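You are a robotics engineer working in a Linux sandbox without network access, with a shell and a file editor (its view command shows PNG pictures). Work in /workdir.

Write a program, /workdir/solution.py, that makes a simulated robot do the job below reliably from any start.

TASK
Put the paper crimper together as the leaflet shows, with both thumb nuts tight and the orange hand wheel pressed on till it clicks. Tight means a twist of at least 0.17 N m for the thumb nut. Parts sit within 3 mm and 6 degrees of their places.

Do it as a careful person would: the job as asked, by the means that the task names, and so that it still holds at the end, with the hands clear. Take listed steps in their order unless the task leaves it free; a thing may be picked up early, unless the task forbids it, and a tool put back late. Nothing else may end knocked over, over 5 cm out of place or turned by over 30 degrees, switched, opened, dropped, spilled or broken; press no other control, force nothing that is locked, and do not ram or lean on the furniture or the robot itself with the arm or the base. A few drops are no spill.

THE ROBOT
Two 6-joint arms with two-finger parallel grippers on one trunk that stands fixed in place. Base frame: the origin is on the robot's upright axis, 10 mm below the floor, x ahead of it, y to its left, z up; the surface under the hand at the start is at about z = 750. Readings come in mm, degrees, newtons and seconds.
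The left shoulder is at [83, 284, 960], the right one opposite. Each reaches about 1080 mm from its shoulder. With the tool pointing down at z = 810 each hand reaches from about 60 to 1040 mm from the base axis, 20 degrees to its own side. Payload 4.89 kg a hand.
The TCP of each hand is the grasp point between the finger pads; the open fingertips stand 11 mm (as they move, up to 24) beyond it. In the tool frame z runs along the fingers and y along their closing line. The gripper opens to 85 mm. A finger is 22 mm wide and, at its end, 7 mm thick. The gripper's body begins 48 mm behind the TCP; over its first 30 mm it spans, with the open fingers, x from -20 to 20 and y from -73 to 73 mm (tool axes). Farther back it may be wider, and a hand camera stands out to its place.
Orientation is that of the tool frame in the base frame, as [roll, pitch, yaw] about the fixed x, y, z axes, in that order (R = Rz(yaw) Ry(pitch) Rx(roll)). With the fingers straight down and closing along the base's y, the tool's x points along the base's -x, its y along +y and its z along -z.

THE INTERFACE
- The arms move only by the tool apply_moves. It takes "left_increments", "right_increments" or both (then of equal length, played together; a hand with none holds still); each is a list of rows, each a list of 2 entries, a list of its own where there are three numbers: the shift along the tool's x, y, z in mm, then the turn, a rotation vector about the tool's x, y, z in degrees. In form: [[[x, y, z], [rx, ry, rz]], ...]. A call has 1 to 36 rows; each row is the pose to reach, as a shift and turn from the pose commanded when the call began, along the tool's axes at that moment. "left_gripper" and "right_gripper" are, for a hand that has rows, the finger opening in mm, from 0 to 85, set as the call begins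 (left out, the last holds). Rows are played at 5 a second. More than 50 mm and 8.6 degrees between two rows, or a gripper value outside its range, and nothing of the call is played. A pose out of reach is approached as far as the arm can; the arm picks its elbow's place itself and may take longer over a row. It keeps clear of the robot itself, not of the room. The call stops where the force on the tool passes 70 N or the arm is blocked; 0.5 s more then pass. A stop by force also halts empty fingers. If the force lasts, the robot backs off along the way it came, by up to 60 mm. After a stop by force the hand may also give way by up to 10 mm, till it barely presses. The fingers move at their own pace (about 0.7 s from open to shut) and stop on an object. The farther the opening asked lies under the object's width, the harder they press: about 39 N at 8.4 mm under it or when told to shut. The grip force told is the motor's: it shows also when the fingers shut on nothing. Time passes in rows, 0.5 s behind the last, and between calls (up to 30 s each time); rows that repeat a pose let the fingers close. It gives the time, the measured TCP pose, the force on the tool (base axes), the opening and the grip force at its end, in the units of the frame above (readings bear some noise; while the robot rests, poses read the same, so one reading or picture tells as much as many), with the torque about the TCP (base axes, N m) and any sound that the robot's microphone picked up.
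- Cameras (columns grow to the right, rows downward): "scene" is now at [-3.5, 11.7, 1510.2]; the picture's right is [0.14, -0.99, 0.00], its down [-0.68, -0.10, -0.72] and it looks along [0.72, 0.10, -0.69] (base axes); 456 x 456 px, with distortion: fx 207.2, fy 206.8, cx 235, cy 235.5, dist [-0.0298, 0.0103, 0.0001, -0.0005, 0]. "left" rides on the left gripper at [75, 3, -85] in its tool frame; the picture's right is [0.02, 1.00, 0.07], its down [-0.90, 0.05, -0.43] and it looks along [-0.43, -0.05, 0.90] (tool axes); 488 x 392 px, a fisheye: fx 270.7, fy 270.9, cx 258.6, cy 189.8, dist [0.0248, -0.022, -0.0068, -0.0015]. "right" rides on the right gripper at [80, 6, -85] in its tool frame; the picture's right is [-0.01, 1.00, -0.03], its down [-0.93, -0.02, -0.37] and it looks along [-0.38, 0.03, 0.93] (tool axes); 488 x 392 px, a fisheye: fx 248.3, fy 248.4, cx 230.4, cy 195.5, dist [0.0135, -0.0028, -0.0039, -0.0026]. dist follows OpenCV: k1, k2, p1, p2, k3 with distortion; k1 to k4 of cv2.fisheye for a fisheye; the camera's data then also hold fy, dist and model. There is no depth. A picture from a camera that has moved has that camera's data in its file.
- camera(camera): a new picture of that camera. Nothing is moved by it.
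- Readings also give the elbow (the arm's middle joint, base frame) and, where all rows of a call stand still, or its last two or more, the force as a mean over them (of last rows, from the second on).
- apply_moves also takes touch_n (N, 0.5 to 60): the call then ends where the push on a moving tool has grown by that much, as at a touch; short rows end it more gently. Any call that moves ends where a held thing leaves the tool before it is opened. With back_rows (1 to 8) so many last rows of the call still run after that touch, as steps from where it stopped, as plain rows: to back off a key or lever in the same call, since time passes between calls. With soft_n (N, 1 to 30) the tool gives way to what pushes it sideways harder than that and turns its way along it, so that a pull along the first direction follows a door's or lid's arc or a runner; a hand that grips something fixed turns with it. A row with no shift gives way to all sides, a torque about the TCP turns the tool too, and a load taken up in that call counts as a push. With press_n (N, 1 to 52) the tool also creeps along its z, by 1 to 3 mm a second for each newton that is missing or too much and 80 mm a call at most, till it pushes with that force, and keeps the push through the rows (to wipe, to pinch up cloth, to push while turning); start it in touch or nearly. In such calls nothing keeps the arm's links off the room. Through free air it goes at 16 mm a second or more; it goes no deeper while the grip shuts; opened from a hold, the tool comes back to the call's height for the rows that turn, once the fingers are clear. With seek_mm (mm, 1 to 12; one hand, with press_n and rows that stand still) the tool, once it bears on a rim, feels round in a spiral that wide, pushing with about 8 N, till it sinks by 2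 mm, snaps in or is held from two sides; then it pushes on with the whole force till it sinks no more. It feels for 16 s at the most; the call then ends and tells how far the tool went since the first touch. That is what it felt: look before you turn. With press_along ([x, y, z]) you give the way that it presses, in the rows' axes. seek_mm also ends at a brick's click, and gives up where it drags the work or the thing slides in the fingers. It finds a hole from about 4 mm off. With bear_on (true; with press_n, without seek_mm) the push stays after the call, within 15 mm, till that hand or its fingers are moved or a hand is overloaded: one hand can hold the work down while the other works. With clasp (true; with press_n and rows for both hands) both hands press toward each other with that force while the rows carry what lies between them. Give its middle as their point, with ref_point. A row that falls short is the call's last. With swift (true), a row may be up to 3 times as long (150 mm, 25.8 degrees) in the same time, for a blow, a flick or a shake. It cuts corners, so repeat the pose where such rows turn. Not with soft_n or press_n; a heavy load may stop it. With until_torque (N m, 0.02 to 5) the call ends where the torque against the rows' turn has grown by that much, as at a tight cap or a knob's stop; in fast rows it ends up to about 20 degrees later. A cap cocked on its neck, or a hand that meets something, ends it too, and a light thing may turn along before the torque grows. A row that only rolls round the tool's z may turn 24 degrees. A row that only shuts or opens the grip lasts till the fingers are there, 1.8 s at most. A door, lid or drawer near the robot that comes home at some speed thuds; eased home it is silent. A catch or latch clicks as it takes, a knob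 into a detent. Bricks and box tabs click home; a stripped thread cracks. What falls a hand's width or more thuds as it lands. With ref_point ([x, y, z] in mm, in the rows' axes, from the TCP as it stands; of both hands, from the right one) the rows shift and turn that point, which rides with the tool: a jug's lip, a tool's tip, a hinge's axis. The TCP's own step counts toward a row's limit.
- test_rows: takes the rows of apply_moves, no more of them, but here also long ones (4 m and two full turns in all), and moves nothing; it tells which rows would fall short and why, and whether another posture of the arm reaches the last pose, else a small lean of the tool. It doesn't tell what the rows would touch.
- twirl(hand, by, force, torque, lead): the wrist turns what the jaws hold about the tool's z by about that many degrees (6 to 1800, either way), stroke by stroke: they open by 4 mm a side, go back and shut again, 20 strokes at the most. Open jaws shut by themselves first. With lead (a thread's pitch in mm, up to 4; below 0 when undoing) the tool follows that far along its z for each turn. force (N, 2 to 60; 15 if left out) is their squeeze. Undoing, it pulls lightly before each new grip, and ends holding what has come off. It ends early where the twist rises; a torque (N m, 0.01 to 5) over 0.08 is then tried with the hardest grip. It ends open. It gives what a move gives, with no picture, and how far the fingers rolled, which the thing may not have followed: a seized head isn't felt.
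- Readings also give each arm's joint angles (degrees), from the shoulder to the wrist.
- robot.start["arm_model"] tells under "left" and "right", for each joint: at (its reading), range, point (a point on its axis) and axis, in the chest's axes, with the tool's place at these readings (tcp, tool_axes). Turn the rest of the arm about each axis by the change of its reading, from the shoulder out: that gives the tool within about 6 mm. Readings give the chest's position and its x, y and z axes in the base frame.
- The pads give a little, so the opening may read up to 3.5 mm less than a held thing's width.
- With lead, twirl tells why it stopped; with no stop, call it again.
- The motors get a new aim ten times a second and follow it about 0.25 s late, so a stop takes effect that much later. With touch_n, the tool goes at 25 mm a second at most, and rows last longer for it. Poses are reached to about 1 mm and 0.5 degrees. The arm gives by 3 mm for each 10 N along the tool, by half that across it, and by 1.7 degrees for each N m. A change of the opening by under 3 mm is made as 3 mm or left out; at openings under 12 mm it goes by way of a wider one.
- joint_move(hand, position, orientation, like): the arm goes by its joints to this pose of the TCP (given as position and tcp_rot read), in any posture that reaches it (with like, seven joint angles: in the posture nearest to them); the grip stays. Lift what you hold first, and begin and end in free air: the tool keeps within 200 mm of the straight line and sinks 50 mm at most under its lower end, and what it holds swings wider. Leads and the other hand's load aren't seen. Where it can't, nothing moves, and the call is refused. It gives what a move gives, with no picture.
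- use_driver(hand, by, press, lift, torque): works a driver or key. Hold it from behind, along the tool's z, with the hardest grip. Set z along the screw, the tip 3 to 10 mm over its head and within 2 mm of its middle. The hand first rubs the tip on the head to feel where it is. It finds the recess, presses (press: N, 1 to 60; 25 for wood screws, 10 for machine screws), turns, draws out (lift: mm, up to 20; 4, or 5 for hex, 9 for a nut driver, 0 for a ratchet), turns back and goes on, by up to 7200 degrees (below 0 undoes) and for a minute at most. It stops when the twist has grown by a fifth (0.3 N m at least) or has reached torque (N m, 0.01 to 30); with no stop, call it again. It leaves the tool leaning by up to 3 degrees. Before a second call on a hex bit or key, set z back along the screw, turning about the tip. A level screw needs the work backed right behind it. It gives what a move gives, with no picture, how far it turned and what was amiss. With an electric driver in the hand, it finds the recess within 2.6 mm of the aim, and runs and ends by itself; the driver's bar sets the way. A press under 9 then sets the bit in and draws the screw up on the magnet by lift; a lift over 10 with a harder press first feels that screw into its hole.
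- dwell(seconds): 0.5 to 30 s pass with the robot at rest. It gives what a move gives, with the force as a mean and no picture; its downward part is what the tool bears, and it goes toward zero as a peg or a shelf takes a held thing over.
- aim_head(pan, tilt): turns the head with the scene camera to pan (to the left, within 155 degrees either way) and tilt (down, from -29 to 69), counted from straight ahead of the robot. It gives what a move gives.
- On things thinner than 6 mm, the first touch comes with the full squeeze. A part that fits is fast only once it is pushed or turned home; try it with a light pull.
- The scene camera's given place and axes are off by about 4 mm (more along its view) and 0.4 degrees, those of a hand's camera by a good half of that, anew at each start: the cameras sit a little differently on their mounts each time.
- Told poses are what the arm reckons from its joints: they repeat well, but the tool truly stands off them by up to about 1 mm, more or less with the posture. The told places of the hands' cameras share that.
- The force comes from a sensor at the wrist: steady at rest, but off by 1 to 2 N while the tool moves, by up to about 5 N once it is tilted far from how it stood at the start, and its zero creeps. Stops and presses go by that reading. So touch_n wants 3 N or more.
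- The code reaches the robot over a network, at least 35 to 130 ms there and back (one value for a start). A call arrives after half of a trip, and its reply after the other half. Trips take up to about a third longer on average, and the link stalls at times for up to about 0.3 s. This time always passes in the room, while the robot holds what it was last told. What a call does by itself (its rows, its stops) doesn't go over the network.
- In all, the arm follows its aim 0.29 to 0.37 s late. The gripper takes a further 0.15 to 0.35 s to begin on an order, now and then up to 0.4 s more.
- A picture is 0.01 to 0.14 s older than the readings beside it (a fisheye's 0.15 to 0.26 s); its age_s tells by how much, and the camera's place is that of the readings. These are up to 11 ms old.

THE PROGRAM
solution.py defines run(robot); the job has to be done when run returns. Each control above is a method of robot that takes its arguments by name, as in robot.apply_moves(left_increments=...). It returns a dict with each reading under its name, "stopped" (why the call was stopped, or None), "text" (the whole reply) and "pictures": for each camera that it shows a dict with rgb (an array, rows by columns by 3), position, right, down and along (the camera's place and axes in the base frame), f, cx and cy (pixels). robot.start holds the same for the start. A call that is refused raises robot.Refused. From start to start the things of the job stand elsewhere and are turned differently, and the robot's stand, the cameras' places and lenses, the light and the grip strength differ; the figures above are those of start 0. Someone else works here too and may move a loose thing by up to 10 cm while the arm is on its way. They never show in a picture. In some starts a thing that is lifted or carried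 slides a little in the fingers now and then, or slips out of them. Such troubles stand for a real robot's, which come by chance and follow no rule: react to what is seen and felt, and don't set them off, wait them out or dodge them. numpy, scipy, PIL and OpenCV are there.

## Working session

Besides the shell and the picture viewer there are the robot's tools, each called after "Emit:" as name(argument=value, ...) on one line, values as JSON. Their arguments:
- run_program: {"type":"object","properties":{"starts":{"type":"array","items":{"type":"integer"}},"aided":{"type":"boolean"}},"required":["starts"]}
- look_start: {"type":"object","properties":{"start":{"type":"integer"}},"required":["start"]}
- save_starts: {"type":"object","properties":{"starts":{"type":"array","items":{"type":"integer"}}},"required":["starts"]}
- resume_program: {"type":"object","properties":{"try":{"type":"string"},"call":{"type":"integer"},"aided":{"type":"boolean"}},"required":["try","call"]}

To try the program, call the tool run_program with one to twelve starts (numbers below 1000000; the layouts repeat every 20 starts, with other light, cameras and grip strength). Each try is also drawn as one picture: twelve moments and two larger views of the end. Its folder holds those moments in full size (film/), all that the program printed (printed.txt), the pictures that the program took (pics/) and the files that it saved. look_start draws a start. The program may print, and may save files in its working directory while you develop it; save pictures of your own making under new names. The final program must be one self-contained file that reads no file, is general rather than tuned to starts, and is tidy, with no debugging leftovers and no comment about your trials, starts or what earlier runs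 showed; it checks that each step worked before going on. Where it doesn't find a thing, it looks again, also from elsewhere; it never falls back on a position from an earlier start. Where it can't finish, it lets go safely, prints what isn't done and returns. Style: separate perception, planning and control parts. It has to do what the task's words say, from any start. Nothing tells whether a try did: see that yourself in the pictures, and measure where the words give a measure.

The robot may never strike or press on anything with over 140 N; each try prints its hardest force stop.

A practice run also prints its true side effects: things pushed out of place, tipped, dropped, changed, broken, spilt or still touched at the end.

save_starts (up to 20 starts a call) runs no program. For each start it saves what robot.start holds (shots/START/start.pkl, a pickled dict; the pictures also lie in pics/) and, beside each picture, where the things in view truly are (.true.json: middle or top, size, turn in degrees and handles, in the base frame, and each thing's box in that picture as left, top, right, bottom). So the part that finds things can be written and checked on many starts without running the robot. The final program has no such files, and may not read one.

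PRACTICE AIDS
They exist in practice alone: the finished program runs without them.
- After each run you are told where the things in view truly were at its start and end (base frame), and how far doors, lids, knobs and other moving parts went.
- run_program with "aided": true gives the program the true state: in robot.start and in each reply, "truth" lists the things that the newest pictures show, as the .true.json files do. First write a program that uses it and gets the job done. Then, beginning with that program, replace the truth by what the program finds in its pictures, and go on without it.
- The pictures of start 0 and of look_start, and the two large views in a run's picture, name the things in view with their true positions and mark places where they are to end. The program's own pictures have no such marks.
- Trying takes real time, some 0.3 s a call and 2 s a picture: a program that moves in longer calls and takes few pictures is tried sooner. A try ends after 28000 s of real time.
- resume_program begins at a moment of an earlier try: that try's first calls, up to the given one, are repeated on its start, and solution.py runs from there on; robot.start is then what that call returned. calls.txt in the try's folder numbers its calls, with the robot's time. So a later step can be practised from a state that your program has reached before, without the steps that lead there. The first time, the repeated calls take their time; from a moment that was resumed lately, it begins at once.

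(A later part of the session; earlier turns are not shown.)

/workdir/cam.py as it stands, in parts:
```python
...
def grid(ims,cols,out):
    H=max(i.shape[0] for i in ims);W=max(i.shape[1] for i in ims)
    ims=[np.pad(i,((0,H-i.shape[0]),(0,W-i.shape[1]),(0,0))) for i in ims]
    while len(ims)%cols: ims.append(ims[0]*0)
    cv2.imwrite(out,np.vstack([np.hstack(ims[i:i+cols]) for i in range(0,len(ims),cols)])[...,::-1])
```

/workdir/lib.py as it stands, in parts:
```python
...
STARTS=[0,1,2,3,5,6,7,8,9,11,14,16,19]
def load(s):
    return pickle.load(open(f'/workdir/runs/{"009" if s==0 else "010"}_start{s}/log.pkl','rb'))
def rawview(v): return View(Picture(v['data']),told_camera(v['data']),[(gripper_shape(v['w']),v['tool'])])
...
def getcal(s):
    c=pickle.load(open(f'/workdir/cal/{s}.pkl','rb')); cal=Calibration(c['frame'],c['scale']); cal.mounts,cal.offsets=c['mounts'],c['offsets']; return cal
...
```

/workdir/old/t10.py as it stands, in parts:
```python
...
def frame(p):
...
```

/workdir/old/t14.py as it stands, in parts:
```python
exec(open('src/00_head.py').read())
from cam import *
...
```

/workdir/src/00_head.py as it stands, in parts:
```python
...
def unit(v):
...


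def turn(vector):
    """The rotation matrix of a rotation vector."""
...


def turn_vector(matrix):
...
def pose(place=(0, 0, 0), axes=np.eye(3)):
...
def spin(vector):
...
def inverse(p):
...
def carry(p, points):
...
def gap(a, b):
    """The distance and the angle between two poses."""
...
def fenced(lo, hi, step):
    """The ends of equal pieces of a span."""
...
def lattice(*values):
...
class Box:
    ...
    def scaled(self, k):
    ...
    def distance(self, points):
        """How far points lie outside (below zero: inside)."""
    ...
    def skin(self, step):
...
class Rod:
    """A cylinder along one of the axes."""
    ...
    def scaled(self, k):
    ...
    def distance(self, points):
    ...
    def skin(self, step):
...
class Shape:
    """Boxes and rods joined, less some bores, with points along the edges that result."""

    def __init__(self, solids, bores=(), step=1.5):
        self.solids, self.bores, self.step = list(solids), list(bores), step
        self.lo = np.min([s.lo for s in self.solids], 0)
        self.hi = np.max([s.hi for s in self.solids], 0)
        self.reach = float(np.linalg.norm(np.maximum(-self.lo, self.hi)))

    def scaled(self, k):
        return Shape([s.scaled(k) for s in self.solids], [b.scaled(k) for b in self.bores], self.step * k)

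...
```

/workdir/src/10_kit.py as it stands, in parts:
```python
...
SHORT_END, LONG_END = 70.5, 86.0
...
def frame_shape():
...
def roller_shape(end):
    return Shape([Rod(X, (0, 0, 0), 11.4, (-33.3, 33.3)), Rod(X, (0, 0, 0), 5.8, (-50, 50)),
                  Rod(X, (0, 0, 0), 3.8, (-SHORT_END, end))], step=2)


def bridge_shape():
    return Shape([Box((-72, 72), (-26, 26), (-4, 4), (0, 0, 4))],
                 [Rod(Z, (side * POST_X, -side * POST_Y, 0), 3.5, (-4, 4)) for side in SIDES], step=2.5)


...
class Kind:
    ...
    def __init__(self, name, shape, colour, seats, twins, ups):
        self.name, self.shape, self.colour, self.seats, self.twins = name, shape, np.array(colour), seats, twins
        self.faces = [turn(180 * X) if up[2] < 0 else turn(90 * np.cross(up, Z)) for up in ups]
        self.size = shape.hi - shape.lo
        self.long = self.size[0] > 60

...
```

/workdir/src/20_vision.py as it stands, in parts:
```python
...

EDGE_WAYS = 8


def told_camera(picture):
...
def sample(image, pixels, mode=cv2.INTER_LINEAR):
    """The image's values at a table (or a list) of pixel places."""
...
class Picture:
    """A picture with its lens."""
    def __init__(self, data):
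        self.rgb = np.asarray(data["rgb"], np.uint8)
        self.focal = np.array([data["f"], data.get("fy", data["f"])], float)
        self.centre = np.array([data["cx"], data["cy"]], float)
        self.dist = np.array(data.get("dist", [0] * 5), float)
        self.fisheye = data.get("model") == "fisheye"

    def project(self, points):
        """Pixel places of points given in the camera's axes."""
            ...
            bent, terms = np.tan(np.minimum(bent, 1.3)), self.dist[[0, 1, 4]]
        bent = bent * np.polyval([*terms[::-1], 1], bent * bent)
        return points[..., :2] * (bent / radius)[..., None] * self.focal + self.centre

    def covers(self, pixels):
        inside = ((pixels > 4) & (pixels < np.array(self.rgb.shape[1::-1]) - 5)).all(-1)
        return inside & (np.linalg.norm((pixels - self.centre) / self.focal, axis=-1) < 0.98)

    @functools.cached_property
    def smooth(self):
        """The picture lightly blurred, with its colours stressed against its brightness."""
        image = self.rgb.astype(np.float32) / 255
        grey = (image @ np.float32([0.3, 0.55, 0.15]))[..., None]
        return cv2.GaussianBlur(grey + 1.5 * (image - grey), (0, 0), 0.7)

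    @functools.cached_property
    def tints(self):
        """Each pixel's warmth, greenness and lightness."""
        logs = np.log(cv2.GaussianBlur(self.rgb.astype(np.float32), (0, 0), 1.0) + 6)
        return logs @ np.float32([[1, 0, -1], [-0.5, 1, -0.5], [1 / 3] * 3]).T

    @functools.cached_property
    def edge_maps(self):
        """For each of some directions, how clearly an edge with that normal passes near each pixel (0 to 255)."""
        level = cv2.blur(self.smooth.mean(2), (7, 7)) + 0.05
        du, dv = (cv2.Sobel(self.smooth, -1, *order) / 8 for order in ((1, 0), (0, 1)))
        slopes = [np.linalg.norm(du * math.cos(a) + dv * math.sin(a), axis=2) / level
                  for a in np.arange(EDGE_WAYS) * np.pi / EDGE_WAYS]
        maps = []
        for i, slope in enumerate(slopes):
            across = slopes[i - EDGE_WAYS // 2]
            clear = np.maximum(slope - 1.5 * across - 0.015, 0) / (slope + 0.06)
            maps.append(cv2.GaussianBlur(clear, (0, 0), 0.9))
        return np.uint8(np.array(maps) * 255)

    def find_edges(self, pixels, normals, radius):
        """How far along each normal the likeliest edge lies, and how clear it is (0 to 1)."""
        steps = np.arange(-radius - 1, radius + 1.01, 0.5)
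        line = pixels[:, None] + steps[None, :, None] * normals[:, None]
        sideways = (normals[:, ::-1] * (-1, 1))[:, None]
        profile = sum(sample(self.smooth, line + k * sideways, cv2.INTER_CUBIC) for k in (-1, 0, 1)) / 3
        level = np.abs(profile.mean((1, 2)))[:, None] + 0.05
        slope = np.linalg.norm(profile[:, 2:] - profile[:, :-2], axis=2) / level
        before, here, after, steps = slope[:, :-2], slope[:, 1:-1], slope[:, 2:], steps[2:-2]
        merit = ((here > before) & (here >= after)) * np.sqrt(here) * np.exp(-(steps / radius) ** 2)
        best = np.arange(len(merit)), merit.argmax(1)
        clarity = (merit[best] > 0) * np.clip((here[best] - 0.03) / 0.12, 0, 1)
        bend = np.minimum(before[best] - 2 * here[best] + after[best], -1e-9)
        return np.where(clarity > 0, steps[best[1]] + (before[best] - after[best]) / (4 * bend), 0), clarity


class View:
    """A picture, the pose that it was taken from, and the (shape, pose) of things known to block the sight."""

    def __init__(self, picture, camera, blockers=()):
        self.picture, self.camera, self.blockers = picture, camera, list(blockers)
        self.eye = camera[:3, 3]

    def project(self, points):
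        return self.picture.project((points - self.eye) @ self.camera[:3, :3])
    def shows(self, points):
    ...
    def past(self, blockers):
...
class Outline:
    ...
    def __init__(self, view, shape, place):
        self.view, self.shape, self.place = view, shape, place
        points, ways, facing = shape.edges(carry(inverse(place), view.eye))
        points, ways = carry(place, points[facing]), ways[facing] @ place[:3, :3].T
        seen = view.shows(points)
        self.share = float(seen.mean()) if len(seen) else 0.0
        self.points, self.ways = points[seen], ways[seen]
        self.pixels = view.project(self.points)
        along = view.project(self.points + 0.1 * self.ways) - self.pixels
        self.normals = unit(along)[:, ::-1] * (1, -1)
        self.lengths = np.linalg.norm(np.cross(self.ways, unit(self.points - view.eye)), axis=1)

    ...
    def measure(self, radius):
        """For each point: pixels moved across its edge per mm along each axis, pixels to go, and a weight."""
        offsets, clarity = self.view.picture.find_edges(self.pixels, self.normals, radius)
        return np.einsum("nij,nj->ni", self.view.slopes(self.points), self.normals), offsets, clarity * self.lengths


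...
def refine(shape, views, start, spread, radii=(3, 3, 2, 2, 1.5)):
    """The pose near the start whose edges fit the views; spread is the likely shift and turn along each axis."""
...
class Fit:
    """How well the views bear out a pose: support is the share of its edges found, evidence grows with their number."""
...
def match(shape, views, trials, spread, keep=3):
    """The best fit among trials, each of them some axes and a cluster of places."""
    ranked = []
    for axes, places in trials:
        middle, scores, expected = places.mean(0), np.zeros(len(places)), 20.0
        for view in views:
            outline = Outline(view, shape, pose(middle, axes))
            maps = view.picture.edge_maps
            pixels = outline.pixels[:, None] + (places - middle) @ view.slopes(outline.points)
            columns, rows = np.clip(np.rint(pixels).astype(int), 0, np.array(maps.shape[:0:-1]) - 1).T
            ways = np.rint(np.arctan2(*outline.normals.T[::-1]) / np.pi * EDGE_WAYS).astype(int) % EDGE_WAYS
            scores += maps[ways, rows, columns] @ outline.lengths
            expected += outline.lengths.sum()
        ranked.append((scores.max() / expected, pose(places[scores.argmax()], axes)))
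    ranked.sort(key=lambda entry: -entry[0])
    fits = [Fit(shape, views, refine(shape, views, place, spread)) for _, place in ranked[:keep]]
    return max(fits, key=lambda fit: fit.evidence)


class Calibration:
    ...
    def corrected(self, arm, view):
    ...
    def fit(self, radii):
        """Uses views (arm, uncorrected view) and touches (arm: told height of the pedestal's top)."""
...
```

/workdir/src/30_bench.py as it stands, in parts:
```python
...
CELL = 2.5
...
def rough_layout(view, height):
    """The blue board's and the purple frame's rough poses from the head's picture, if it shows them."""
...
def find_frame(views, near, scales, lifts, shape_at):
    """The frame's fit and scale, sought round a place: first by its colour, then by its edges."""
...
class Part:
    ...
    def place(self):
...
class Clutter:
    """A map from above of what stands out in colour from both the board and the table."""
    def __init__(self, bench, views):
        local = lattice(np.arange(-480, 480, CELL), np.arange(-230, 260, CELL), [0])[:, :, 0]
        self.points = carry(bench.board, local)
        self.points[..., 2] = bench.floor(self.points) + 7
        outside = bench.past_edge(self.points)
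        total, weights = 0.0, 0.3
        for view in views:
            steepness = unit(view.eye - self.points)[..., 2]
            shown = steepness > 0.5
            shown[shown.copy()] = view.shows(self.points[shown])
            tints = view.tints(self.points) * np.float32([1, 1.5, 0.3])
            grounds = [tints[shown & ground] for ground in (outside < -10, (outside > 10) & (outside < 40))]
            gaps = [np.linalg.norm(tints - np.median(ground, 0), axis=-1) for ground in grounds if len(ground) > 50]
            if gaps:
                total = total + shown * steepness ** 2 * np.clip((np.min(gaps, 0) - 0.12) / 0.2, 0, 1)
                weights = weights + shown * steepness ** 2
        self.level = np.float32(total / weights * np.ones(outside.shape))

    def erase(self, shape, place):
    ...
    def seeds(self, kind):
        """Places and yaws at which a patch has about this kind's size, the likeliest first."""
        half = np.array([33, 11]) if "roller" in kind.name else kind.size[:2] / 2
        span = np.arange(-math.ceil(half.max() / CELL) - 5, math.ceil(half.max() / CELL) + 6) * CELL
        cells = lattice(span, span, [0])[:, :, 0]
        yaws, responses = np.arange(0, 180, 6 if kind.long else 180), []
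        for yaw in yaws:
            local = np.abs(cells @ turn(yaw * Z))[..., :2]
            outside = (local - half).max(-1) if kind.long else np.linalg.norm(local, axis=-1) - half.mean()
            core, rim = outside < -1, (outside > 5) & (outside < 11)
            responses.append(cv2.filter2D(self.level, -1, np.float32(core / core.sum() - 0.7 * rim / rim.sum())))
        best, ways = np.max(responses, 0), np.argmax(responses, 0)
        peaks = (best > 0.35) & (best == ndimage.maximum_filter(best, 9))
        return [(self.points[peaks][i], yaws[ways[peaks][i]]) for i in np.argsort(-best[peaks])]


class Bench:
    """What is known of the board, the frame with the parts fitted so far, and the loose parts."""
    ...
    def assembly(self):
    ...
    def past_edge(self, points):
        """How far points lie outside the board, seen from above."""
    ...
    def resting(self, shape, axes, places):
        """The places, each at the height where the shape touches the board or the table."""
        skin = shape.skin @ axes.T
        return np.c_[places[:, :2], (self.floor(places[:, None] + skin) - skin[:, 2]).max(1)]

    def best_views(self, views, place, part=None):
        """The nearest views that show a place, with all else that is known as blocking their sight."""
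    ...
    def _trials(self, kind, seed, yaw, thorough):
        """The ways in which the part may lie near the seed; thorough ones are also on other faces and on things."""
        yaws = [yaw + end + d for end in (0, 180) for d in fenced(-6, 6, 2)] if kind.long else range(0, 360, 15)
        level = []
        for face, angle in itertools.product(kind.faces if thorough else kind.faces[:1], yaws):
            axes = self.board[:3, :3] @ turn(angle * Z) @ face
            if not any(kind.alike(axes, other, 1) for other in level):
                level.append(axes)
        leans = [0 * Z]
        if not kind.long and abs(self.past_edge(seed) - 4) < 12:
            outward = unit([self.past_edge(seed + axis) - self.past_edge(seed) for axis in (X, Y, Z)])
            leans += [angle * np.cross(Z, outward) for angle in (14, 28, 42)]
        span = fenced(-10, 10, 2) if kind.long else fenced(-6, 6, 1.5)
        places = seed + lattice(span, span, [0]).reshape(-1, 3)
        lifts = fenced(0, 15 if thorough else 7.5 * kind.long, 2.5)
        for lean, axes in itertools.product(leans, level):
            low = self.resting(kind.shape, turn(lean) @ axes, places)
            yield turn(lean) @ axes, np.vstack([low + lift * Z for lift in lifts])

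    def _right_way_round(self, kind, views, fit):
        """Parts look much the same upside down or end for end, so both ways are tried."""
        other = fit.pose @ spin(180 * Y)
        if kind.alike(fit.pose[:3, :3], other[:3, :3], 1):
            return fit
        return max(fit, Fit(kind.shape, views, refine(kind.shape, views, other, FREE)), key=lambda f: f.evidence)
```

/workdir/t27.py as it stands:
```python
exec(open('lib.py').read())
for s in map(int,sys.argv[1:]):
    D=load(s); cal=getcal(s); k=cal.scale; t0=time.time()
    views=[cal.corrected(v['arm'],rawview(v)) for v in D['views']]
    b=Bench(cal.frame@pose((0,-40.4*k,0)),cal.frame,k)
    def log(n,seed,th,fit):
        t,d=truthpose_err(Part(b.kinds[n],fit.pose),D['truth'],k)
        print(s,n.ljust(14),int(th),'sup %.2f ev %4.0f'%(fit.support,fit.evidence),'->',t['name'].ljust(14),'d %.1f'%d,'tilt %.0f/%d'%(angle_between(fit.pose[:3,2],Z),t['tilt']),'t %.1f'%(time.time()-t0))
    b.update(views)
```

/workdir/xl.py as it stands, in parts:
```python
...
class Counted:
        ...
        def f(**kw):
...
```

View /workdir/v/a.png

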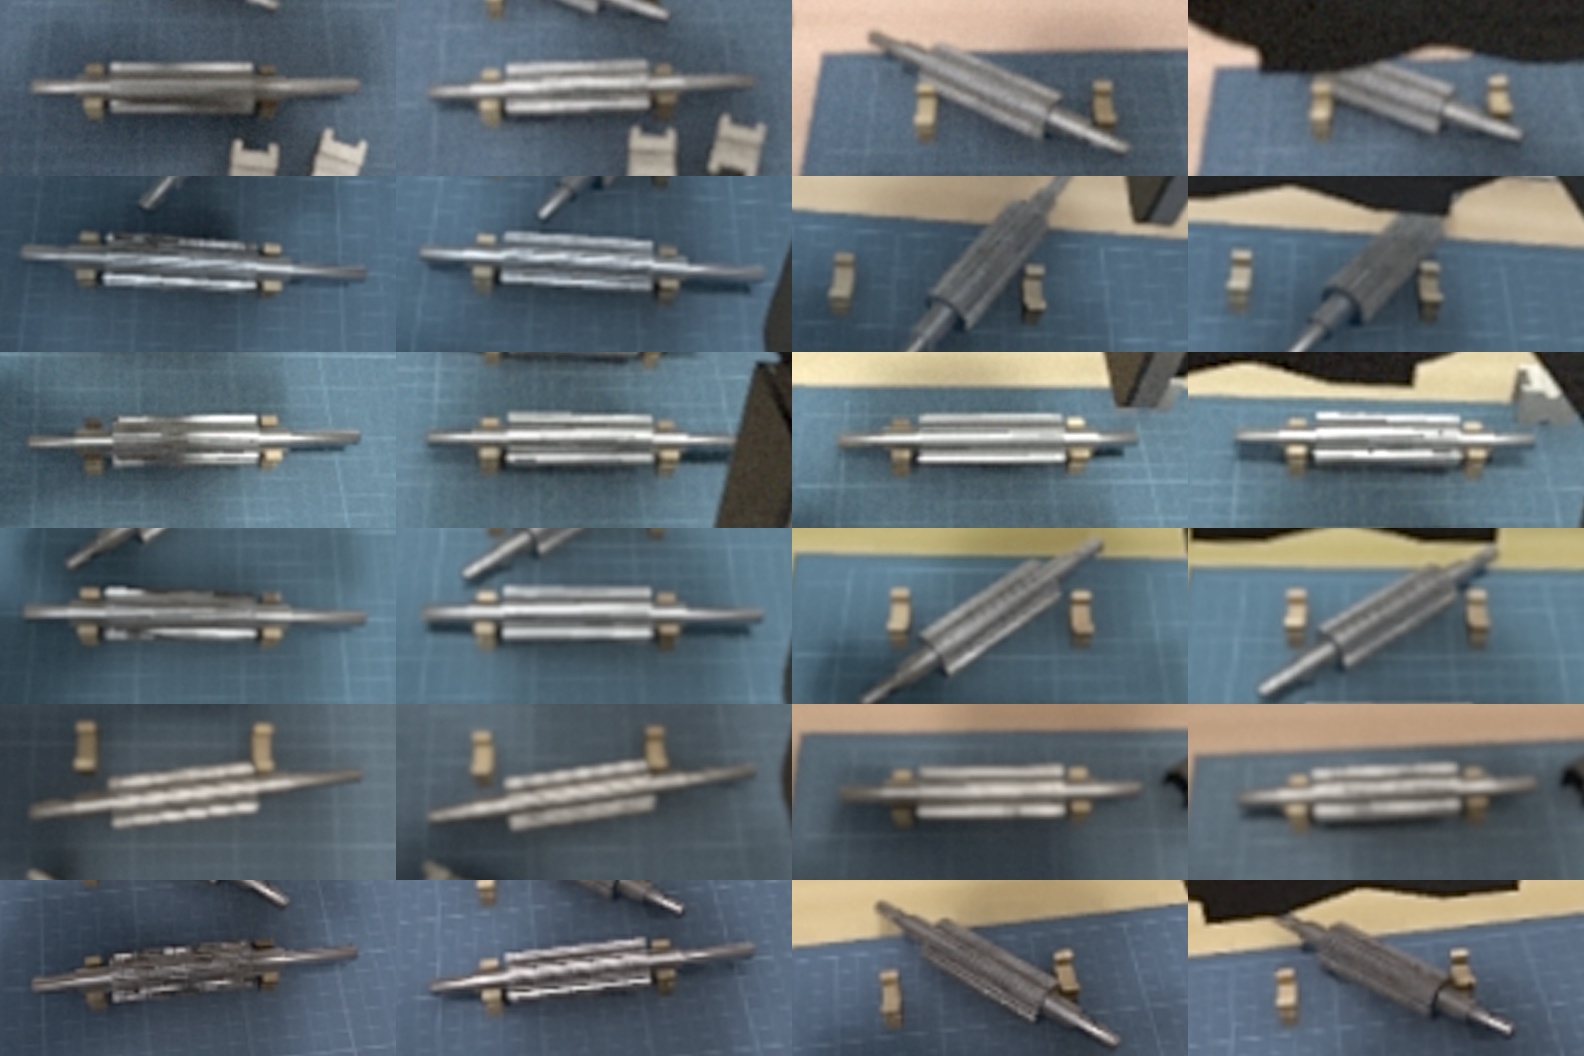

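```bash
cd /workdir && python3 - <<'E'
p='src/20_vision.py'; s=open(p).read()
a=s.index('    @functools.cached_property\n    def smooth'); b=s.index('class View:')
s=s[:a]+'''    @functools.cached_property
    def tints(self):
        """Each pixel's warmth, greenness and lightness."""
        logs = np.log(cv2.GaussianBlur(self.rgb.astype(np.float32), (0, 0), 1.0) + 6)
        return logs @ np.float32([[1, 0, -1], [-0.5, 1, -0.5], [1 / 3] * 3]).T

    def edges(self, streaky):
        """The picture's edges; those of a streaky thing are sought by colour more than by brightness."""
        if streaky not in self._edges:
            self._edges[streaky] = Edges(self.rgb, *(STREAKY if streaky else (1.0, 1.5, 0.7)))
        return self._edges[streaky]


class Edges:
    def __init__(self, rgb, brightness, colour, blur):
        image = cv2.GaussianBlur(rgb.astype(np.float32) / 255, (0, 0), blur)
        grey = (image @ np.float32([0.3, 0.55, 0.15]))[..., None]
        self.image = brightness * grey + colour * (image - grey)
        self.level = cv2.blur(image.mean(2), (7, 7)) + 0.05

    @functools.cached_property
    def maps(self):
        """For each of some directions, how clearly an edge with that normal passes near each pixel (0 to 255)."""
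        du, dv = (cv2.Sobel(self.image, -1, *order) / 8 for order in ((1, 0), (0, 1)))
        slopes = [np.linalg.norm(du * math.cos(a) + dv * math.sin(a), axis=2) / self.level
                  for a in np.arange(EDGE_WAYS) * np.pi / EDGE_WAYS]
        maps = []
        for i, slope in enumerate(slopes):
            across = slopes[i - EDGE_WAYS // 2]
            clear = np.maximum(slope - 1.5 * across - 0.015, 0) / (slope + 0.06)
            maps.append(cv2.GaussianBlur(clear, (0, 0), 0.9))
        return np.uint8(np.array(maps) * 255)

    def find(self, pixels, normals, radius):
        """How far along each normal the likeliest edge lies, and how clear it is (0 to 1)."""
        steps = np.arange(-radius - 1, radius + 1.01, 0.5)
        line = pixels[:, None] + steps[None, :, None] * normals[:, None]
        sideways = (normals[:, ::-1] * (-1, 1))[:, None]
        profile = sum(sample(self.image, line + k * sideways, cv2.INTER_CUBIC) for k in (-1, 0, 1)) / 3
        slope = np.linalg.norm(profile[:, 2:] - profile[:, :-2], axis=2) / sample(self.level, pixels)[:, None]
        before, here, after, steps = slope[:, :-2], slope[:, 1:-1], slope[:, 2:], steps[2:-2]
        merit = ((here > before) & (here >= after)) * np.sqrt(here) * np.exp(-(steps / radius) ** 2)
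        best = np.arange(len(merit)), merit.argmax(1)
        clarity = (merit[best] > 0) * np.clip((here[best] - 0.03) / 0.12, 0, 1)
        bend = np.minimum(before[best] - 2 * here[best] + after[best], -1e-9)
        return np.where(clarity > 0, steps[best[1]] + (before[best] - after[best]) / (4 * bend), 0), clarity


'''+s[b:]
s=s.replace('EDGE_WAYS = 8','EDGE_WAYS = 8\nSTREAKY=(0.25,3.0,0.9)')
s=s.replace('''== "fisheye"\n''','''== "fisheye"\n        self._edges = {}\n''')
s=s.replace("self.view, self.shape, self.place = view, shape, place","self.view, self.edges = view, view.picture.edges(shape.streaky)")
s=s.replace("self.view.picture.find_edges(","self.edges.find(").replace("view.picture.find_edges(","outline.edges.find(").replace("view.picture.edge_maps","outline.edges.maps")
open(p,'w').write(s)
p='src/00_head.py'; s=open(p).read()
s=s.replace("bores=(), step=1.5):\n        self.solids, self.bores, self.step = list(solids), list(bores), step","bores=(), step=1.5, streaky=False):\n        self.solids, self.bores, self.step, self.streaky = list(solids), list(bores), step, streaky").replace("self.step * k)","self.step * k, self.streaky)")
open(p,'w').write(s)
p='src/10_kit.py'; s=open(p).read()
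s=s.replace("(-SHORT_END, end))], step=2)","(-SHORT_END, end))], step=2, streaky=True)")
open(p,'w').write(s)
E
cat > t29.py <<'E'
exec(open('lib.py').read())
import collections
R=collections.defaultdict(list)
for s in STARTS:
    D=load(s); cal=getcal(s); k=cal.scale; b=Bench(cal.frame@pose((0,-40.4*k,0)),cal.frame,k)
    for STREAKY in[(1,1.5,.7),(.5,3,.7),(.25,3,.9),(0,3,.9),(0,4,1.2)]:
        views=[cal.corrected(v['arm'],rawview(v)) for v in D['views'][:10]]
        for t in D['truth']:
            if 'roller' not in t['name']: continue
            sh=b.kinds[t['name']].shape; P=pose(t['centre'],turn(Z*(t['yaw']-90)))@pose((-7.75*k*('long' in t['name']),0,0))
            own=b.best_views(views,P[:3,3]); Q=refine(sh,own,P,FREE); f=Fit(sh,own,Q)
            wrong=max(Fit(sh,own,refine(sh,own,P@pose((d,0,0)),FREE)).support for d in(-12,12))
            R[STREAKY].append([*carry(inverse(P),Q[:3,3]),*turn_vector(P[:3,:3].T@Q[:3,:3])[1:],f.support,f.support-wrong])
for k,r in R.items(): r=np.array(r); print(k,r.mean(0),r.std(0),r.min(0)[5:])
E
python3 t29.py
```

```text
(1, 1.5, 0.7) [ 0.06 -0.28  1.36  0.22  0.19  0.66  0.13] [0.43 0.61 1.13 1.12 0.62 0.05 0.04] [0.49 0.04]
(0.5, 3, 0.7) [ 0.04 -0.15  1.24  0.28  0.41  0.65  0.14] [0.42 0.5  1.07 1.02 0.65 0.06 0.04] [0.44 0.04]
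(0.25, 3, 0.9) [ 0.01 -0.06  1.17  0.43  0.39  0.61  0.14] [0.4  0.54 1.12 0.97 0.56 0.05 0.04] [0.38 0.03]
(0, 3, 0.9) [ 0.01  0.1   1.07 -0.04  0.06  0.55  0.13] [0.49 0.6  0.86 1.15 0.44 0.08 0.04] [0.27 0.01]
(0, 4, 1.2) [ 0.03  0.1   1.08 -0.08  0.05  0.56  0.13] [0.47 0.64 0.92 1.16 0.47 0.07 0.04] [0.28 0.  ]
```

```bash
cd /workdir && python3 - <<'E'
p='src/20_vision.py'; s=open(p).read()
a=s.index('    def edges(self, streaky)'); b=s.index('    @functools.cached_property\n    def maps')
s=s[:a]+'''    @functools.cached_property
    def edges(self):
        return Edges(self.rgb)


class Edges:
    """A picture's edges, with changes of colour stressed against those of brightness."""

    def __init__(self, rgb):
        image = cv2.GaussianBlur(rgb.astype(np.float32) / 255, (0, 0), 0.7)
        grey = (image @ np.float32([0.3, 0.55, 0.15]))[..., None]
        self.image = grey + 1.5 * (image - grey)
        self.level = cv2.blur(image.mean(2), (7, 7)) + 0.05

'''+s[b:]
s=s.replace('\nSTREAKY=(0.25,3.0,0.9)','').replace("        self._edges = {}\n","").replace("view.picture.edges(shape.streaky)","view.picture.edges")
open(p,'w').write(s)
p='src/00_head.py'; s=open(p).read()
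s=s.replace("bores=(), step=1.5, streaky=False):\n        self.solids, self.bores, self.step, self.streaky = list(solids), list(bores), step, streaky","bores=(), step=1.5):\n        self.solids, self.bores, self.step = list(solids), list(bores), step").replace("self.step * k, self.streaky)","self.step * k)")
open(p,'w').write(s)
p='src/10_kit.py'; s=open(p).read()
s=s.replace(", streaky=True","").replace("Rod(X, (0, 0, 0), 11.4,","Rod(X, (0, 0, 0), 11.6,").replace("Rod(X, (0, 0, 0), 3.8, (-SHORT","Rod(X, (0, 0, 0), 3.95, (-SHORT")
s=s.replace('''def bridge_shape''','''def stub_shape():
    """What the long roller has more than the short one."""
    return Shape([Rod(X, (0, 0, 0), 3.95, (SHORT_END + 2, LONG_END))], step=1)


def bridge_shape''').replace("self.long = self.size[0] > 60","self.long, self.roller = self.size[0] > 60, name.endswith(\"roller\")")
open(p,'w').write(s)
p='src/30_bench.py'; s=open(p).read()
s=s.replace('"roller" in kind.name','kind.roller')
s=s.replace('''        span = fenced(-10, 10, 2) if kind.long else fenced(-6, 6, 1.5)
        places = seed + lattice(span, span, [0]).reshape(-1, 3)
''','''        along, across = (27, 7.5) if kind.roller else (9, 7.5) if kind.long else (6, 6)
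        shifts = lattice(fenced(-along, along, 1.5), fenced(-across, across, 1.5), [0]).reshape(-1, 3)
        places = carry(pose(seed, self.board[:3, :3] @ turn(yaw * Z)), shifts)
''').replace("for d in fenced(-6, 6, 2)] if kind.long","for d in fenced(-10, 10, 2)] if kind.long")
s=s.replace('''        other = fit.pose @ spin(180 * Y)
''','''        if kind.roller:
            stubs = [Fit(stub_shape().scaled(self.scale), views, fit.pose @ spin(end * Z)) for end in (0, 180)]
            stub = max(stubs, key=lambda f: f.support)
            print([round(f.support,2) for f in stubs],end='')
            return Fit(kind.shape, views * int((stub.support > 0.35) == (kind.name == "long roller")), stub.pose)
        other = fit.pose @ spin(180 * Y)
''').replace("skin = shape.skin @ axes.T","skin = shape.skin[::1 + len(shape.skin) // 200] @ axes.T")
open(p,'w').write(s)
E
(OMP_NUM_THREADS=1 python3 t27.py 0 2 3 5 6 7 > o1.txt & OMP_NUM_THREADS=1 python3 t27.py 8 9 11 14 16 19 > o2.txt; wait); cat o1.txt o2.txt | grep "roller.*->" | sed 's/np.float64//g' | tr -s ' '
```

```text
[(0.18), (0.17)]0 long roller 0 sup 0.00 ev 0 -> feed plate d 18.1 tilt 4/0 t 3.0
[(0.58), (0.23)]0 long roller 0 sup 0.63 ev 115 -> long roller d 0.3 tilt 0/90 t 4.1
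[(0.19), (0.18)]0 short roller 0 sup 0.30 ev -98 -> feed plate d 11.5 tilt 4/0 t 4.8
[(0.23), (0.17)]0 short roller 0 sup 0.69 ev 136 -> short roller d 0.5 tilt 0/90 t 5.4
[(0.48), (0.2)]2 long roller 0 sup 0.63 ev 140 -> long roller d 1.7 tilt 1/90 t 3.1
[(0.25), (0.12)]2 short roller 0 sup 0.35 ev -71 -> feed plate d 5.7 tilt 2/0 t 3.8
[(0.25), (0.18)]2 short roller 0 sup 0.69 ev 124 -> short roller d 0.7 tilt 0/90 t 4.4
[(0.14), (0.11)]3 long roller 0 sup 0.00 ev 0 -> feed plate d 11.8 tilt 2/0 t 2.9
[(0.56), (0.31)]3 long roller 0 sup 0.69 ev 155 -> long roller d 0.6 tilt 0/90 t 4.0
[(0.09), (0.12)]3 short roller 0 sup 0.33 ev -73 -> feed plate d 5.9 tilt 6/0 t 4.6
[(0.26), (0.18)]3 short roller 0 sup 0.44 ev -7 -> white bearing d 144.2 tilt 3/0 t 5.2
[(0.5), (0.01)]3 short roller 0 sup 0.00 ev 0 -> black bearing d 92.2 tilt 1/0 t 5.9
[(0.22), (0.29)]3 short roller 0 sup 0.61 ev 106 -> short roller d 0.2 tilt 1/90 t 6.4
[(0.64), (0.29)]5 long roller 0 sup 0.64 ev 146 -> long roller d 1.3 tilt 1/90 t 2.9
[(0.21), (0.3)]5 short roller 0 sup 0.67 ev 155 -> short roller d 1.6 tilt 0/90 t 3.7
[(0.51), (0.24)]6 long roller 0 sup 0.61 ev 102 -> long roller d 0.4 tilt 0/90 t 2.8
[(0.17), (0.2)]6 short roller 0 sup 0.33 ev -86 -> feed plate d 5.8 tilt 1/0 t 3.6
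[(0.11), (0.13)]6 short roller 0 sup 0.27 ev -112 -> white bearing d 22.3 tilt 2/0 t 4.2
[(0.0), (0.55)]6 short roller 0 sup 0.00 ev 0 -> thumb nut d 98.8 tilt 2/0 t 4.8
[(0.34), (0.06)]6 short roller 0 sup 0.25 ev -76 -> short roller d 158.8 tilt 1/90 t 5.3
[(0.0), (0.55)]6 short roller 1 sup 0.00 ev 0 -> thumb nut d 98.8 tilt 2/0 t 9.3
[(0.34), (0.06)]6 short roller 1 sup 0.25 ev -76 -> short roller d 158.8 tilt 1/90 t 10.0
[(0.1), (0.2)]6 short roller 1 sup 0.38 ev -38 -> short roller d 35.2 tilt 4/90 t 10.9
[(0.29), (0.0)]6 short roller 1 sup 0.38 ev -41 -> short roller d 110.5 tilt 0/90 t 11.8
[(0.3), (0.18)]6 short roller 1 sup 0.58 ev 79 -> short roller d 5.8 tilt 1/90 t 12.5
[(0.55), (0.34)]7 long roller 0 sup 0.65 ev 157 -> long roller d 1.0 tilt 1/88 t 3.1
[(0.0), (0.1)]7 short roller 0 sup 0.38 ev -41 -> feed plate d 6.0 tilt 2/0 t 3.8
[(0.48), (0.13)]7 short roller 0 sup 0.00 ev 0 -> short roller d 7.1 tilt 1/90 t 4.5
[(0.35), (0.24)]7 short roller 0 sup 0.00 ev 0 -> short roller d 0.4 tilt 0/90 t 5.1
[(0.39), (0.13)]7 short roller 1 sup 0.00 ev 0 -> short roller d 4.7 tilt 3/90 t 9.9
[(0.35), (0.24)]7 short roller 1 sup 0.00 ev 0 -> short roller d 0.4 tilt 0/90 t 10.8
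[(0.3), (0.26)]7 short roller 1 sup 0.28 ev -98 -> thumb nut d 169.5 tilt 5/0 t 11.5
[(0.24), (0.0)]7 short roller 1 sup 0.41 ev -25 -> short roller d 60.9 tilt 0/90 t 12.4
[(0.14), (0.54)]7 short roller 1 sup 0.00 ev 0 -> short roller d 84.9 tilt 0/90 t 13.4
[(0.59), (0.28)]8 long roller 0 sup 0.68 ev 150 -> long roller d 1.1 tilt 0/90 t 3.3
[(0.16), (0.12)]8 short roller 0 sup 0.34 ev -71 -> feed plate d 6.1 tilt 1/0 t 4.0
[(0.34), (0.23)]8 short roller 0 sup 0.68 ev 131 -> short roller d 1.4 tilt 1/90 t 4.6
[(0.59), (0.32)]9 long roller 0 sup 0.61 ev 110 -> long roller d 1.0 tilt 0/90 t 3.2
[(0.25), (0.18)]9 short roller 0 sup 0.61 ev 99 -> short roller d 2.1 tilt 2/90 t 3.9
[(0.51), (0.28)]11 long roller 0 sup 0.59 ev 96 -> long roller d 0.6 tilt 0/90 t 2.4
[(0.08), (0.05)]11 short roller 0 sup 0.29 ev -106 -> feed plate d 7.5 tilt 0/0 t 3.2
[(0.21), (0.11)]11 short roller 0 sup 0.30 ev -97 -> short roller d 56.5 tilt 1/90 t 3.8
[(0.1), (0.39)]11 short roller 0 sup 0.00 ev 0 -> white bearing d 32.8 tilt 0/0 t 4.5
[(0.22), (0.15)]11 short roller 1 sup 0.30 ev -97 -> short roller d 56.5 tilt 2/90 t 8.9
[(0.03), (0.07)]11 short roller 1 sup 0.31 ev -82 -> short roller d 48.3 tilt 3/90 t 9.8
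[(0.07), (0.36)]11 short roller 1 sup 0.00 ev 0 -> crimper bridge d 162.8 tilt 5/0 t 10.7
[(0.49), (0.15)]14 long roller 0 sup 0.57 ev 94 -> long roller d 1.8 tilt 1/90 t 3.0
[(0.03), (0.05)]14 short roller 0 sup 0.27 ev -111 -> feed plate d 7.2 tilt 5/0 t 3.7
[(0.23), (0.26)]14 short roller 0 sup 0.65 ev 146 -> short roller d 0.3 tilt 0/90 t 4.3
[(0.64), (0.23)]16 long roller 0 sup 0.70 ev 153 -> long roller d 0.7 tilt 0/90 t 2.7
[(0.24), (0.1)]16 short roller 0 sup 0.40 ev -32 -> feed plate d 6.7 tilt 8/0 t 3.4
[(0.23), (0.14)]16 short roller 0 sup 0.75 ev 198 -> short roller d 1.4 tilt 0/90 t 3.9
[(0.55), (0.34)]19 long roller 0 sup 0.65 ev 156 -> long roller d 0.9 tilt 0/90 t 2.9
[(0.17), (0.06)]19 short roller 0 sup 0.35 ev -59 -> feed plate d 6.9 tilt 5/0 t 3.6
[(0.26), (0.2)]19 short roller 0 sup 0.69 ev 129 -> short roller d 1.1 tilt 1/90 t 4.3
```

```bash
cd /workdir && cat > t30.py <<'E'
exec(open('lib.py').read())
ims=[]
for s in map(int,sys.argv[1:]):
    D=load(s); cal=getcal(s); k=cal.scale; t0=time.time()
    views=[cal.corrected(v['arm'],rawview(v)) for v in D['views']]
    b=Bench(cal.frame@pose((0,-40.4*k,0)),cal.frame,k)
    c=Clutter(b,[v.past(b.assembly()) for v in views]); im=np.stack([np.uint8(c.level*255)]*3,-1)
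    for i,(p,yaw) in enumerate(c.seeds(b.kinds['short roller'])[:9]):
        q=(carry(inverse(b.board),p)[:2]+(480,230))/CELL; d=(turn(yaw*Z)@X)[:2]*10
        cv2.line(im,tuple(np.int32(q-d)[::-1]),tuple(np.int32(q+d)[::-1]),(255,0,0))
    ims.append(cv2.resize(im.transpose(1,0,2)[::-1],None,fx=1.4,fy=1.4))
grid(ims,3,'v/a.png')
E
python3 t30.py 6 7 11
```

```text
(no output)
```

View /workdir/v/a.png

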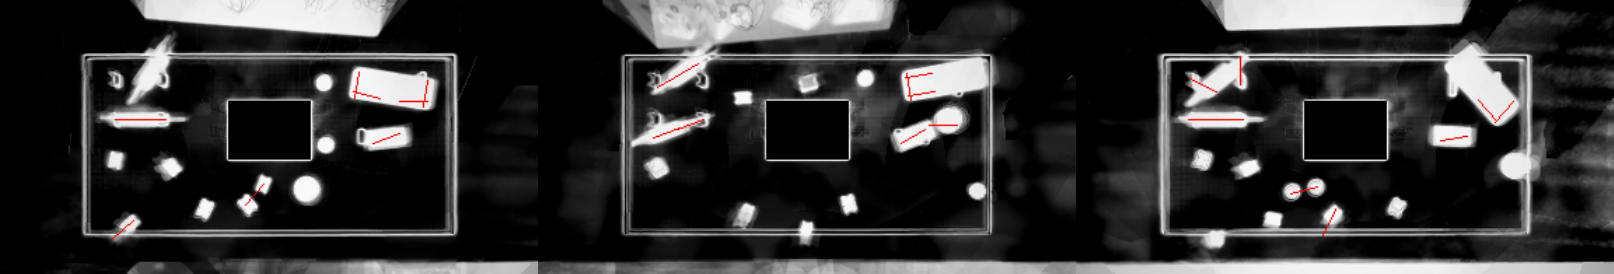

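```bash
cd /workdir && python3 - <<'E'
p='src/10_kit.py'; s=open(p).read()
a=s.index('def stub_shape'); b=s.index('def bridge_shape'); s=s[:a]+s[b:]
open(p,'w').write(s)
p='src/30_bench.py'; s=open(p).read()
a=s.index('        half = np.array([33, 11])'); b=s.index('        best, ways =')
s=s[:a]+'''        count = math.ceil(kind.shape.reach / CELL) + 6
        cells = lattice(*[np.arange(-count, count + 1) * CELL] * 2, [0])[:, :, 0]
        yaws, responses = np.arange(0, 180, 6 if kind.long else 180), []
        for yaw in yaws:
            outside = (kind.shape.distance(cells @ turn(yaw * Z)) if kind.long
                       else np.linalg.norm(cells, axis=-1) - kind.size[:2].mean() / 2)
            core, rim = outside < 0, (outside > 7) & (outside < 14)
            responses.append(cv2.filter2D(self.level, -1, np.float32(core / core.sum() - 0.7 * rim / rim.sum())))
'''+s[b:]
s=s.replace('''        self.level = np.float32(total / weights * np.ones(outside.shape))
''','''        # Long streaks are the leaflet and the edges of the board and the table.
        self.level = cv2.morphologyEx(np.float32(total / weights), cv2.MORPH_TOPHAT, np.ones((101, 1)))
''').replace("total, weights = 0.0, 0.3","total, weights = np.zeros(outside.shape), 0.3")
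a=s.index('            stubs = [Fit'); b=s.index('        other = fit.pose @')
s=s[:a]+'''            longer = max((fit.pose @ spin(end * Z) for end in (0, 180)), key=lambda p: self._shaft_goes_on(views, p))
            print([round(self._shaft_goes_on(views,fit.pose @ spin(end * Z)),2) for end in (0,180)],end='')
            agrees = (self._shaft_goes_on(views, longer) > 0.5) == (kind.name == "long roller")
            return Fit(kind.shape, views if agrees else [], longer)
'''+s[b:]
s+='''
    def _shaft_goes_on(self, views, place):
        """How much the stretch that only the long roller has looks like shaft, not like what is beside it (0 to 1)."""
        stretch = carry(place, self.scale * fenced(SHORT_END + 4, LONG_END - 3, 1)[:, None] * X)
        shaft = stretch - 18 * self.scale * place[:3, 0]
        votes = []
        for view in views:
            aside = 9 * unit(np.cross(place[:3, 0], view.eye - stretch[0]))
            if view.shows(stretch).all():
                here, *others = (view.tints(p).mean(0) * (1, 1, 0.25) for p in (stretch, shaft, stretch + aside, stretch - aside))
                to_shaft, *to_sides = np.linalg.norm(np.array(others) - here, axis=1)
                votes.append(min(to_sides) / (min(to_sides) + to_shaft + 1e-6))
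        return float(np.median(votes)) if votes else 0.0
'''
open(p,'w').write(s)
E
(OMP_NUM_THREADS=1 python3 t27.py 0 1 2 3 5 6 7 > o1.txt & OMP_NUM_THREADS=1 python3 t27.py 8 9 11 14 16 19 > o2.txt; wait); cat o1.txt o2.txt | grep "roller.*->" | grep -v "feed plate"| sed 's/np.float64//g' | tr -s ' '; cat o1.txt o2.txt | grep -v "roller.*->" | awk '/sup 0.(69|[789]).* d [012]\.. /{n[$1]++} END{for(k in n) printf "%s:%d ",k,n[k]}'
```

```text
[0.93, 0.08]0 long roller 0 sup 0.62 ev 124 -> long roller d 0.4 tilt 0/90 t 3.2
[0.46, 0.03]0 short roller 0 sup 0.71 ev 172 -> short roller d 0.5 tilt 0/90 t 4.0
[0.05, 0.34]1 long roller 0 sup 0.00 ev 0 -> short roller d 7.0 tilt 0/90 t 3.1
[0.94, 0.1]1 long roller 0 sup 0.67 ev 168 -> long roller d 1.1 tilt 0/90 t 4.3
[0.05, 0.34]1 short roller 0 sup 0.70 ev 170 -> short roller d 1.1 tilt 0/90 t 5.1
[0.96, 0.23]2 long roller 0 sup 0.64 ev 150 -> long roller d 0.5 tilt 0/90 t 3.1
[0.13, 0.04]2 short roller 0 sup 0.69 ev 168 -> short roller d 0.7 tilt 0/90 t 4.0
[0.46, 0.05]3 long roller 0 sup 0.00 ev 0 -> short roller d 7.4 tilt 0/90 t 3.0
[0.95, 0.05]3 long roller 0 sup 0.50 ev 37 -> black bearing d 88.7 tilt 2/0 t 4.3
[0.97, 0.39]3 long roller 0 sup 0.48 ev 26 -> black bearing d 86.9 tilt 0/0 t 5.4
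[0.95, 0.07]3 long roller 0 sup 0.68 ev 174 -> long roller d 0.5 tilt 0/90 t 6.6
[0.43, 0.05]3 short roller 0 sup 0.60 ev 95 -> short roller d 0.5 tilt 0/90 t 7.4
[0.27, 0.09]5 long roller 0 sup 0.00 ev 0 -> short roller d 7.9 tilt 0/90 t 3.2
[0.86, 0.03]5 long roller 0 sup 0.66 ev 160 -> long roller d 1.5 tilt 1/90 t 4.3
[0.09, 0.16]5 short roller 0 sup 0.66 ev 138 -> short roller d 1.4 tilt 0/90 t 5.1
[0.95, 0.05]6 long roller 0 sup 0.60 ev 110 -> long roller d 0.4 tilt 0/90 t 3.1
[0.06, 0.09]6 short roller 0 sup 0.70 ev 156 -> short roller d 1.7 tilt 1/90 t 4.6
[0.83, 0.51]7 long roller 0 sup 0.65 ev 156 -> long roller d 1.0 tilt 1/88 t 3.2
[0.47, 0.01]7 short roller 0 sup 0.71 ev 157 -> short roller d 0.4 tilt 0/90 t 4.6
[0.06, 0.06]8 long roller 0 sup 0.00 ev 0 -> short roller d 7.3 tilt 0/90 t 3.1
[0.97, 0.09]8 long roller 0 sup 0.67 ev 164 -> long roller d 1.1 tilt 0/90 t 4.1
[0.08, 0.09]8 short roller 0 sup 0.67 ev 144 -> short roller d 1.1 tilt 1/90 t 4.8
[0.98, 0.02]9 long roller 0 sup 0.61 ev 123 -> long roller d 2.2 tilt 1/90 t 3.2
[0.03, 0.02]9 short roller 0 sup 0.63 ev 122 -> short roller d 1.2 tilt 1/90 t 4.0
[0.94, 0.11]11 long roller 0 sup 0.62 ev 126 -> long roller d 0.6 tilt 0/90 t 3.0
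[0.04, 0.07]11 short roller 0 sup 0.61 ev 108 -> short roller d 0.9 tilt 1/90 t 3.8
[0.09, 0.08]14 long roller 0 sup 0.00 ev 0 -> short roller d 7.2 tilt 1/90 t 3.2
[0.85, 0.03]14 long roller 0 sup 0.57 ev 95 -> long roller d 1.8 tilt 1/90 t 4.4
[0.08, 0.05]14 short roller 0 sup 0.63 ev 106 -> short roller d 0.4 tilt 0/90 t 5.1
[0.93, 0.24]16 long roller 0 sup 0.69 ev 182 -> long roller d 0.7 tilt 0/90 t 3.1
[0.04, 0.03]16 short roller 0 sup 0.75 ev 198 -> short roller d 1.4 tilt 0/90 t 4.0
[0.95, 0.08]19 long roller 0 sup 0.65 ev 158 -> long roller d 0.9 tilt 0/90 t 3.1
[0.61, 0.04]19 short roller 0 sup 0.00 ev 0 -> short roller d 0.9 tilt 0/90 t 3.9
[0.61, 0.04]19 short roller 1 sup 0.00 ev 0 -> short roller d 0.9 tilt 0/90 t 8.8
[0.62, 0.13]19 short roller 1 sup 0.00 ev 0 -> black bearing d 52.6 tilt 2/0 t 9.8
0:11 1:11 2:11 3:11 5:11 6:11 7:11 8:11 9:11 11:11 14:11 16:11 19:11 
```

```bash
cd /workdir
python3 - <<'E'
p='src/30_bench.py'; s=open(p).read()
a=s.index('            if view.shows(stretch).all():')
s=s[:a]+'''            others = np.median(view.tints(shaft), 0), view.tints(stretch + aside), view.tints(stretch - aside)
            to_shaft, *to_sides = (np.linalg.norm((view.tints(stretch) - o) * (1, 1, 0.25), axis=1) for o in others)
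            votes += list((1 - to_shaft / (np.min(to_sides, 0) + to_shaft + 1e-6))[view.shows(stretch)])
        return float(np.median(votes)) if votes else 0.0
'''
s=s.replace("longer) > 0.5)","longer) > 0.6)")
s=s.replace("for i in np.argsort(-best[peaks])]","for i in np.argsort((self.outside > 15)[peaks] - best[peaks])]").replace("        outside = bench.past_edge(self.points)\n","        self.outside = outside = bench.past_edge(self.points)\n")
open(p,'w').write(s)
E
(OMP_NUM_THREADS=1 python3 t27.py 0 1 2 3 5 6 7 > o1.txt & OMP_NUM_THREADS=1 python3 t27.py 8 9 11 14 16 19 > o2.txt; wait); cat o1.txt o2.txt | grep "roller.*->" | grep -v "feed plate\|sup 0.00"| sed 's/np.float64//g' | tr -s ' ' | awk '{printf "%s%s %s %s %s | ",$1,$2,$3,$7,$14}'
cat > t31.py <<'E'
exec(open('lib.py').read())
for s in STARTS:
    D=load(s); cal=getcal(s); k=cal.scale; t0=time.time(); d=D['scene']
    B,F=rough_layout(View(Picture(d),told_camera(d)),755)
    views=[rawview(D['views'][i]) for i in(0,2,5)]
    fit,kk=find_frame(views,F[:3,3],(.92,.96,1.0,1.04),fenced(-16,16,4),lambda k:frame_shape().scaled(k))
    print(s,carry(inverse(cal.frame),B[:3,3]),gap(B,cal.frame)[1].__round__(1),carry(inverse(cal.frame),F[:3,3]),'|',carry(inverse(cal.frame),fit.pose[:3,3]),'%.1f sup %.2f k %.2f/%.3f t %.1f'%(gap(fit.pose,cal.frame)[1],fit.support,kk,k,time.time()-t0))
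E
echo; python3 t31.py
```

```text
[0.92,0.07]0 long 0.62 0.4 | [0.48,0.03]0 short 0.71 0.5 | [0.93,0.24]1 long 0.67 1.1 | [0.05,0.26]1 short 0.70 1.1 | [0.95,0.21]2 long 0.64 0.5 | [0.1,0.04]2 short 0.69 0.7 | [0.93,0.07]3 long 0.68 0.5 | [0.27,0.06]3 short 0.60 0.5 | [0.82,0.05]5 long 0.66 1.5 | [0.06,0.2]5 short 0.66 1.4 | [0.92,0.03]6 long 0.60 0.4 | [0.05,0.08]6 short 0.70 1.7 | [0.78,0.13]7 long 0.65 1.0 | [0.47,0.03]7 short 0.71 0.4 | [0.96,0.05]8 long 0.67 1.1 | [0.06,0.07]8 short 0.67 1.1 | [0.94,0.03]9 long 0.61 2.2 | [0.03,0.03]9 short 0.63 1.2 | [0.94,0.13]11 long 0.62 0.6 | [0.09,0.05]11 short 0.61 0.9 | [0.84,0.04]14 long 0.57 1.8 | [0.07,0.06]14 short 0.63 0.4 | [0.94,0.19]16 long 0.69 0.7 | [0.03,0.03]16 short 0.75 1.4 | [0.95,0.08]19 long 0.65 0.9 | [0.57,0.04]19 short 0.71 0.9 | 
0 [  1.87 -30.87  -6.33] 0.2 [-0.56  9.31 -6.33] | [ 0.98  0.39 -1.59] 0.2 sup 0.67 k 0.96/0.943 t 4.4
1 [ -3.46 -35.05   5.6 ] 0.3 [-2.59 -0.1   5.6 ] | [ 0.35  0.35 -9.43] 0.0 sup 0.55 k 1.00/0.955 t 4.5
2 [  5.97 -43.88   6.84] 0.6 [ 4.35 -7.86  6.84] | [ 0.46  0.27 -2.68] 0.1 sup 0.66 k 0.96/0.940 t 4.6
3 [  5.24 -34.31  -1.77] 0.2 [ 6.51  9.09 -1.77] | [ 1.82 -1.75 -1.51] 0.1 sup 0.53 k 0.96/0.957 t 4.3
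5 [ -8.12 -40.19  -2.08] 0.6 [-6.6  -3.64 -2.08] | [ 1.27 -0.52 -3.42] 0.1 sup 0.58 k 1.00/0.987 t 4.2
6 [  0.19 -45.82   5.7 ] 0.1 [ 0.63 -2.37  5.7 ] | [ 0.09 -0.2  -3.63] 0.1 sup 0.57 k 1.00/0.994 t 4.6
7 [-10.28 -42.64   4.57] 0.5 [-11.6   -1.97   4.57] | [  3.8   -2.1  -11.19] 0.1 sup 0.53 k 1.04/0.982 t 4.4
8 [  1.33 -50.23  10.92] 0.1 [  1.13 -12.06  10.92] | [-1.01 -0.22  9.66] 0.4 sup 0.56 k 0.92/0.961 t 4.4
9 [ -4.45 -37.1   -2.17] 0.8 [-3.34  5.14 -2.17] | [ -1.32  -0.02 -17.45] 0.4 sup 0.51 k 1.04/0.973 t 4.4
11 [  1.34 -33.82  -2.89] 0.0 [ 1.08 -3.35 -2.89] | [-0.07 -0.32  1.96] 0.0 sup 0.70 k 0.96/0.980 t 4.4
14 [ -4.6  -38.31   7.79] 0.1 [-4.54 -8.31  7.79] | [-0.06 -0.39 -1.33] 0.2 sup 0.66 k 0.96/0.959 t 4.7
16 [ -0.83 -47.79  11.75] 0.9 [-0.95 -6.83 11.75] | [-0.62 -0.89 -0.84] 0.4 sup 0.64 k 0.92/0.937 t 4.5
19 [ -2.45 -42.39   5.15] 0.5 [-1.38 -7.95  5.15] | [-2.43 -3.07 -2.02] 0.1 sup 0.48 k 0.92/0.920 t 4.3
```

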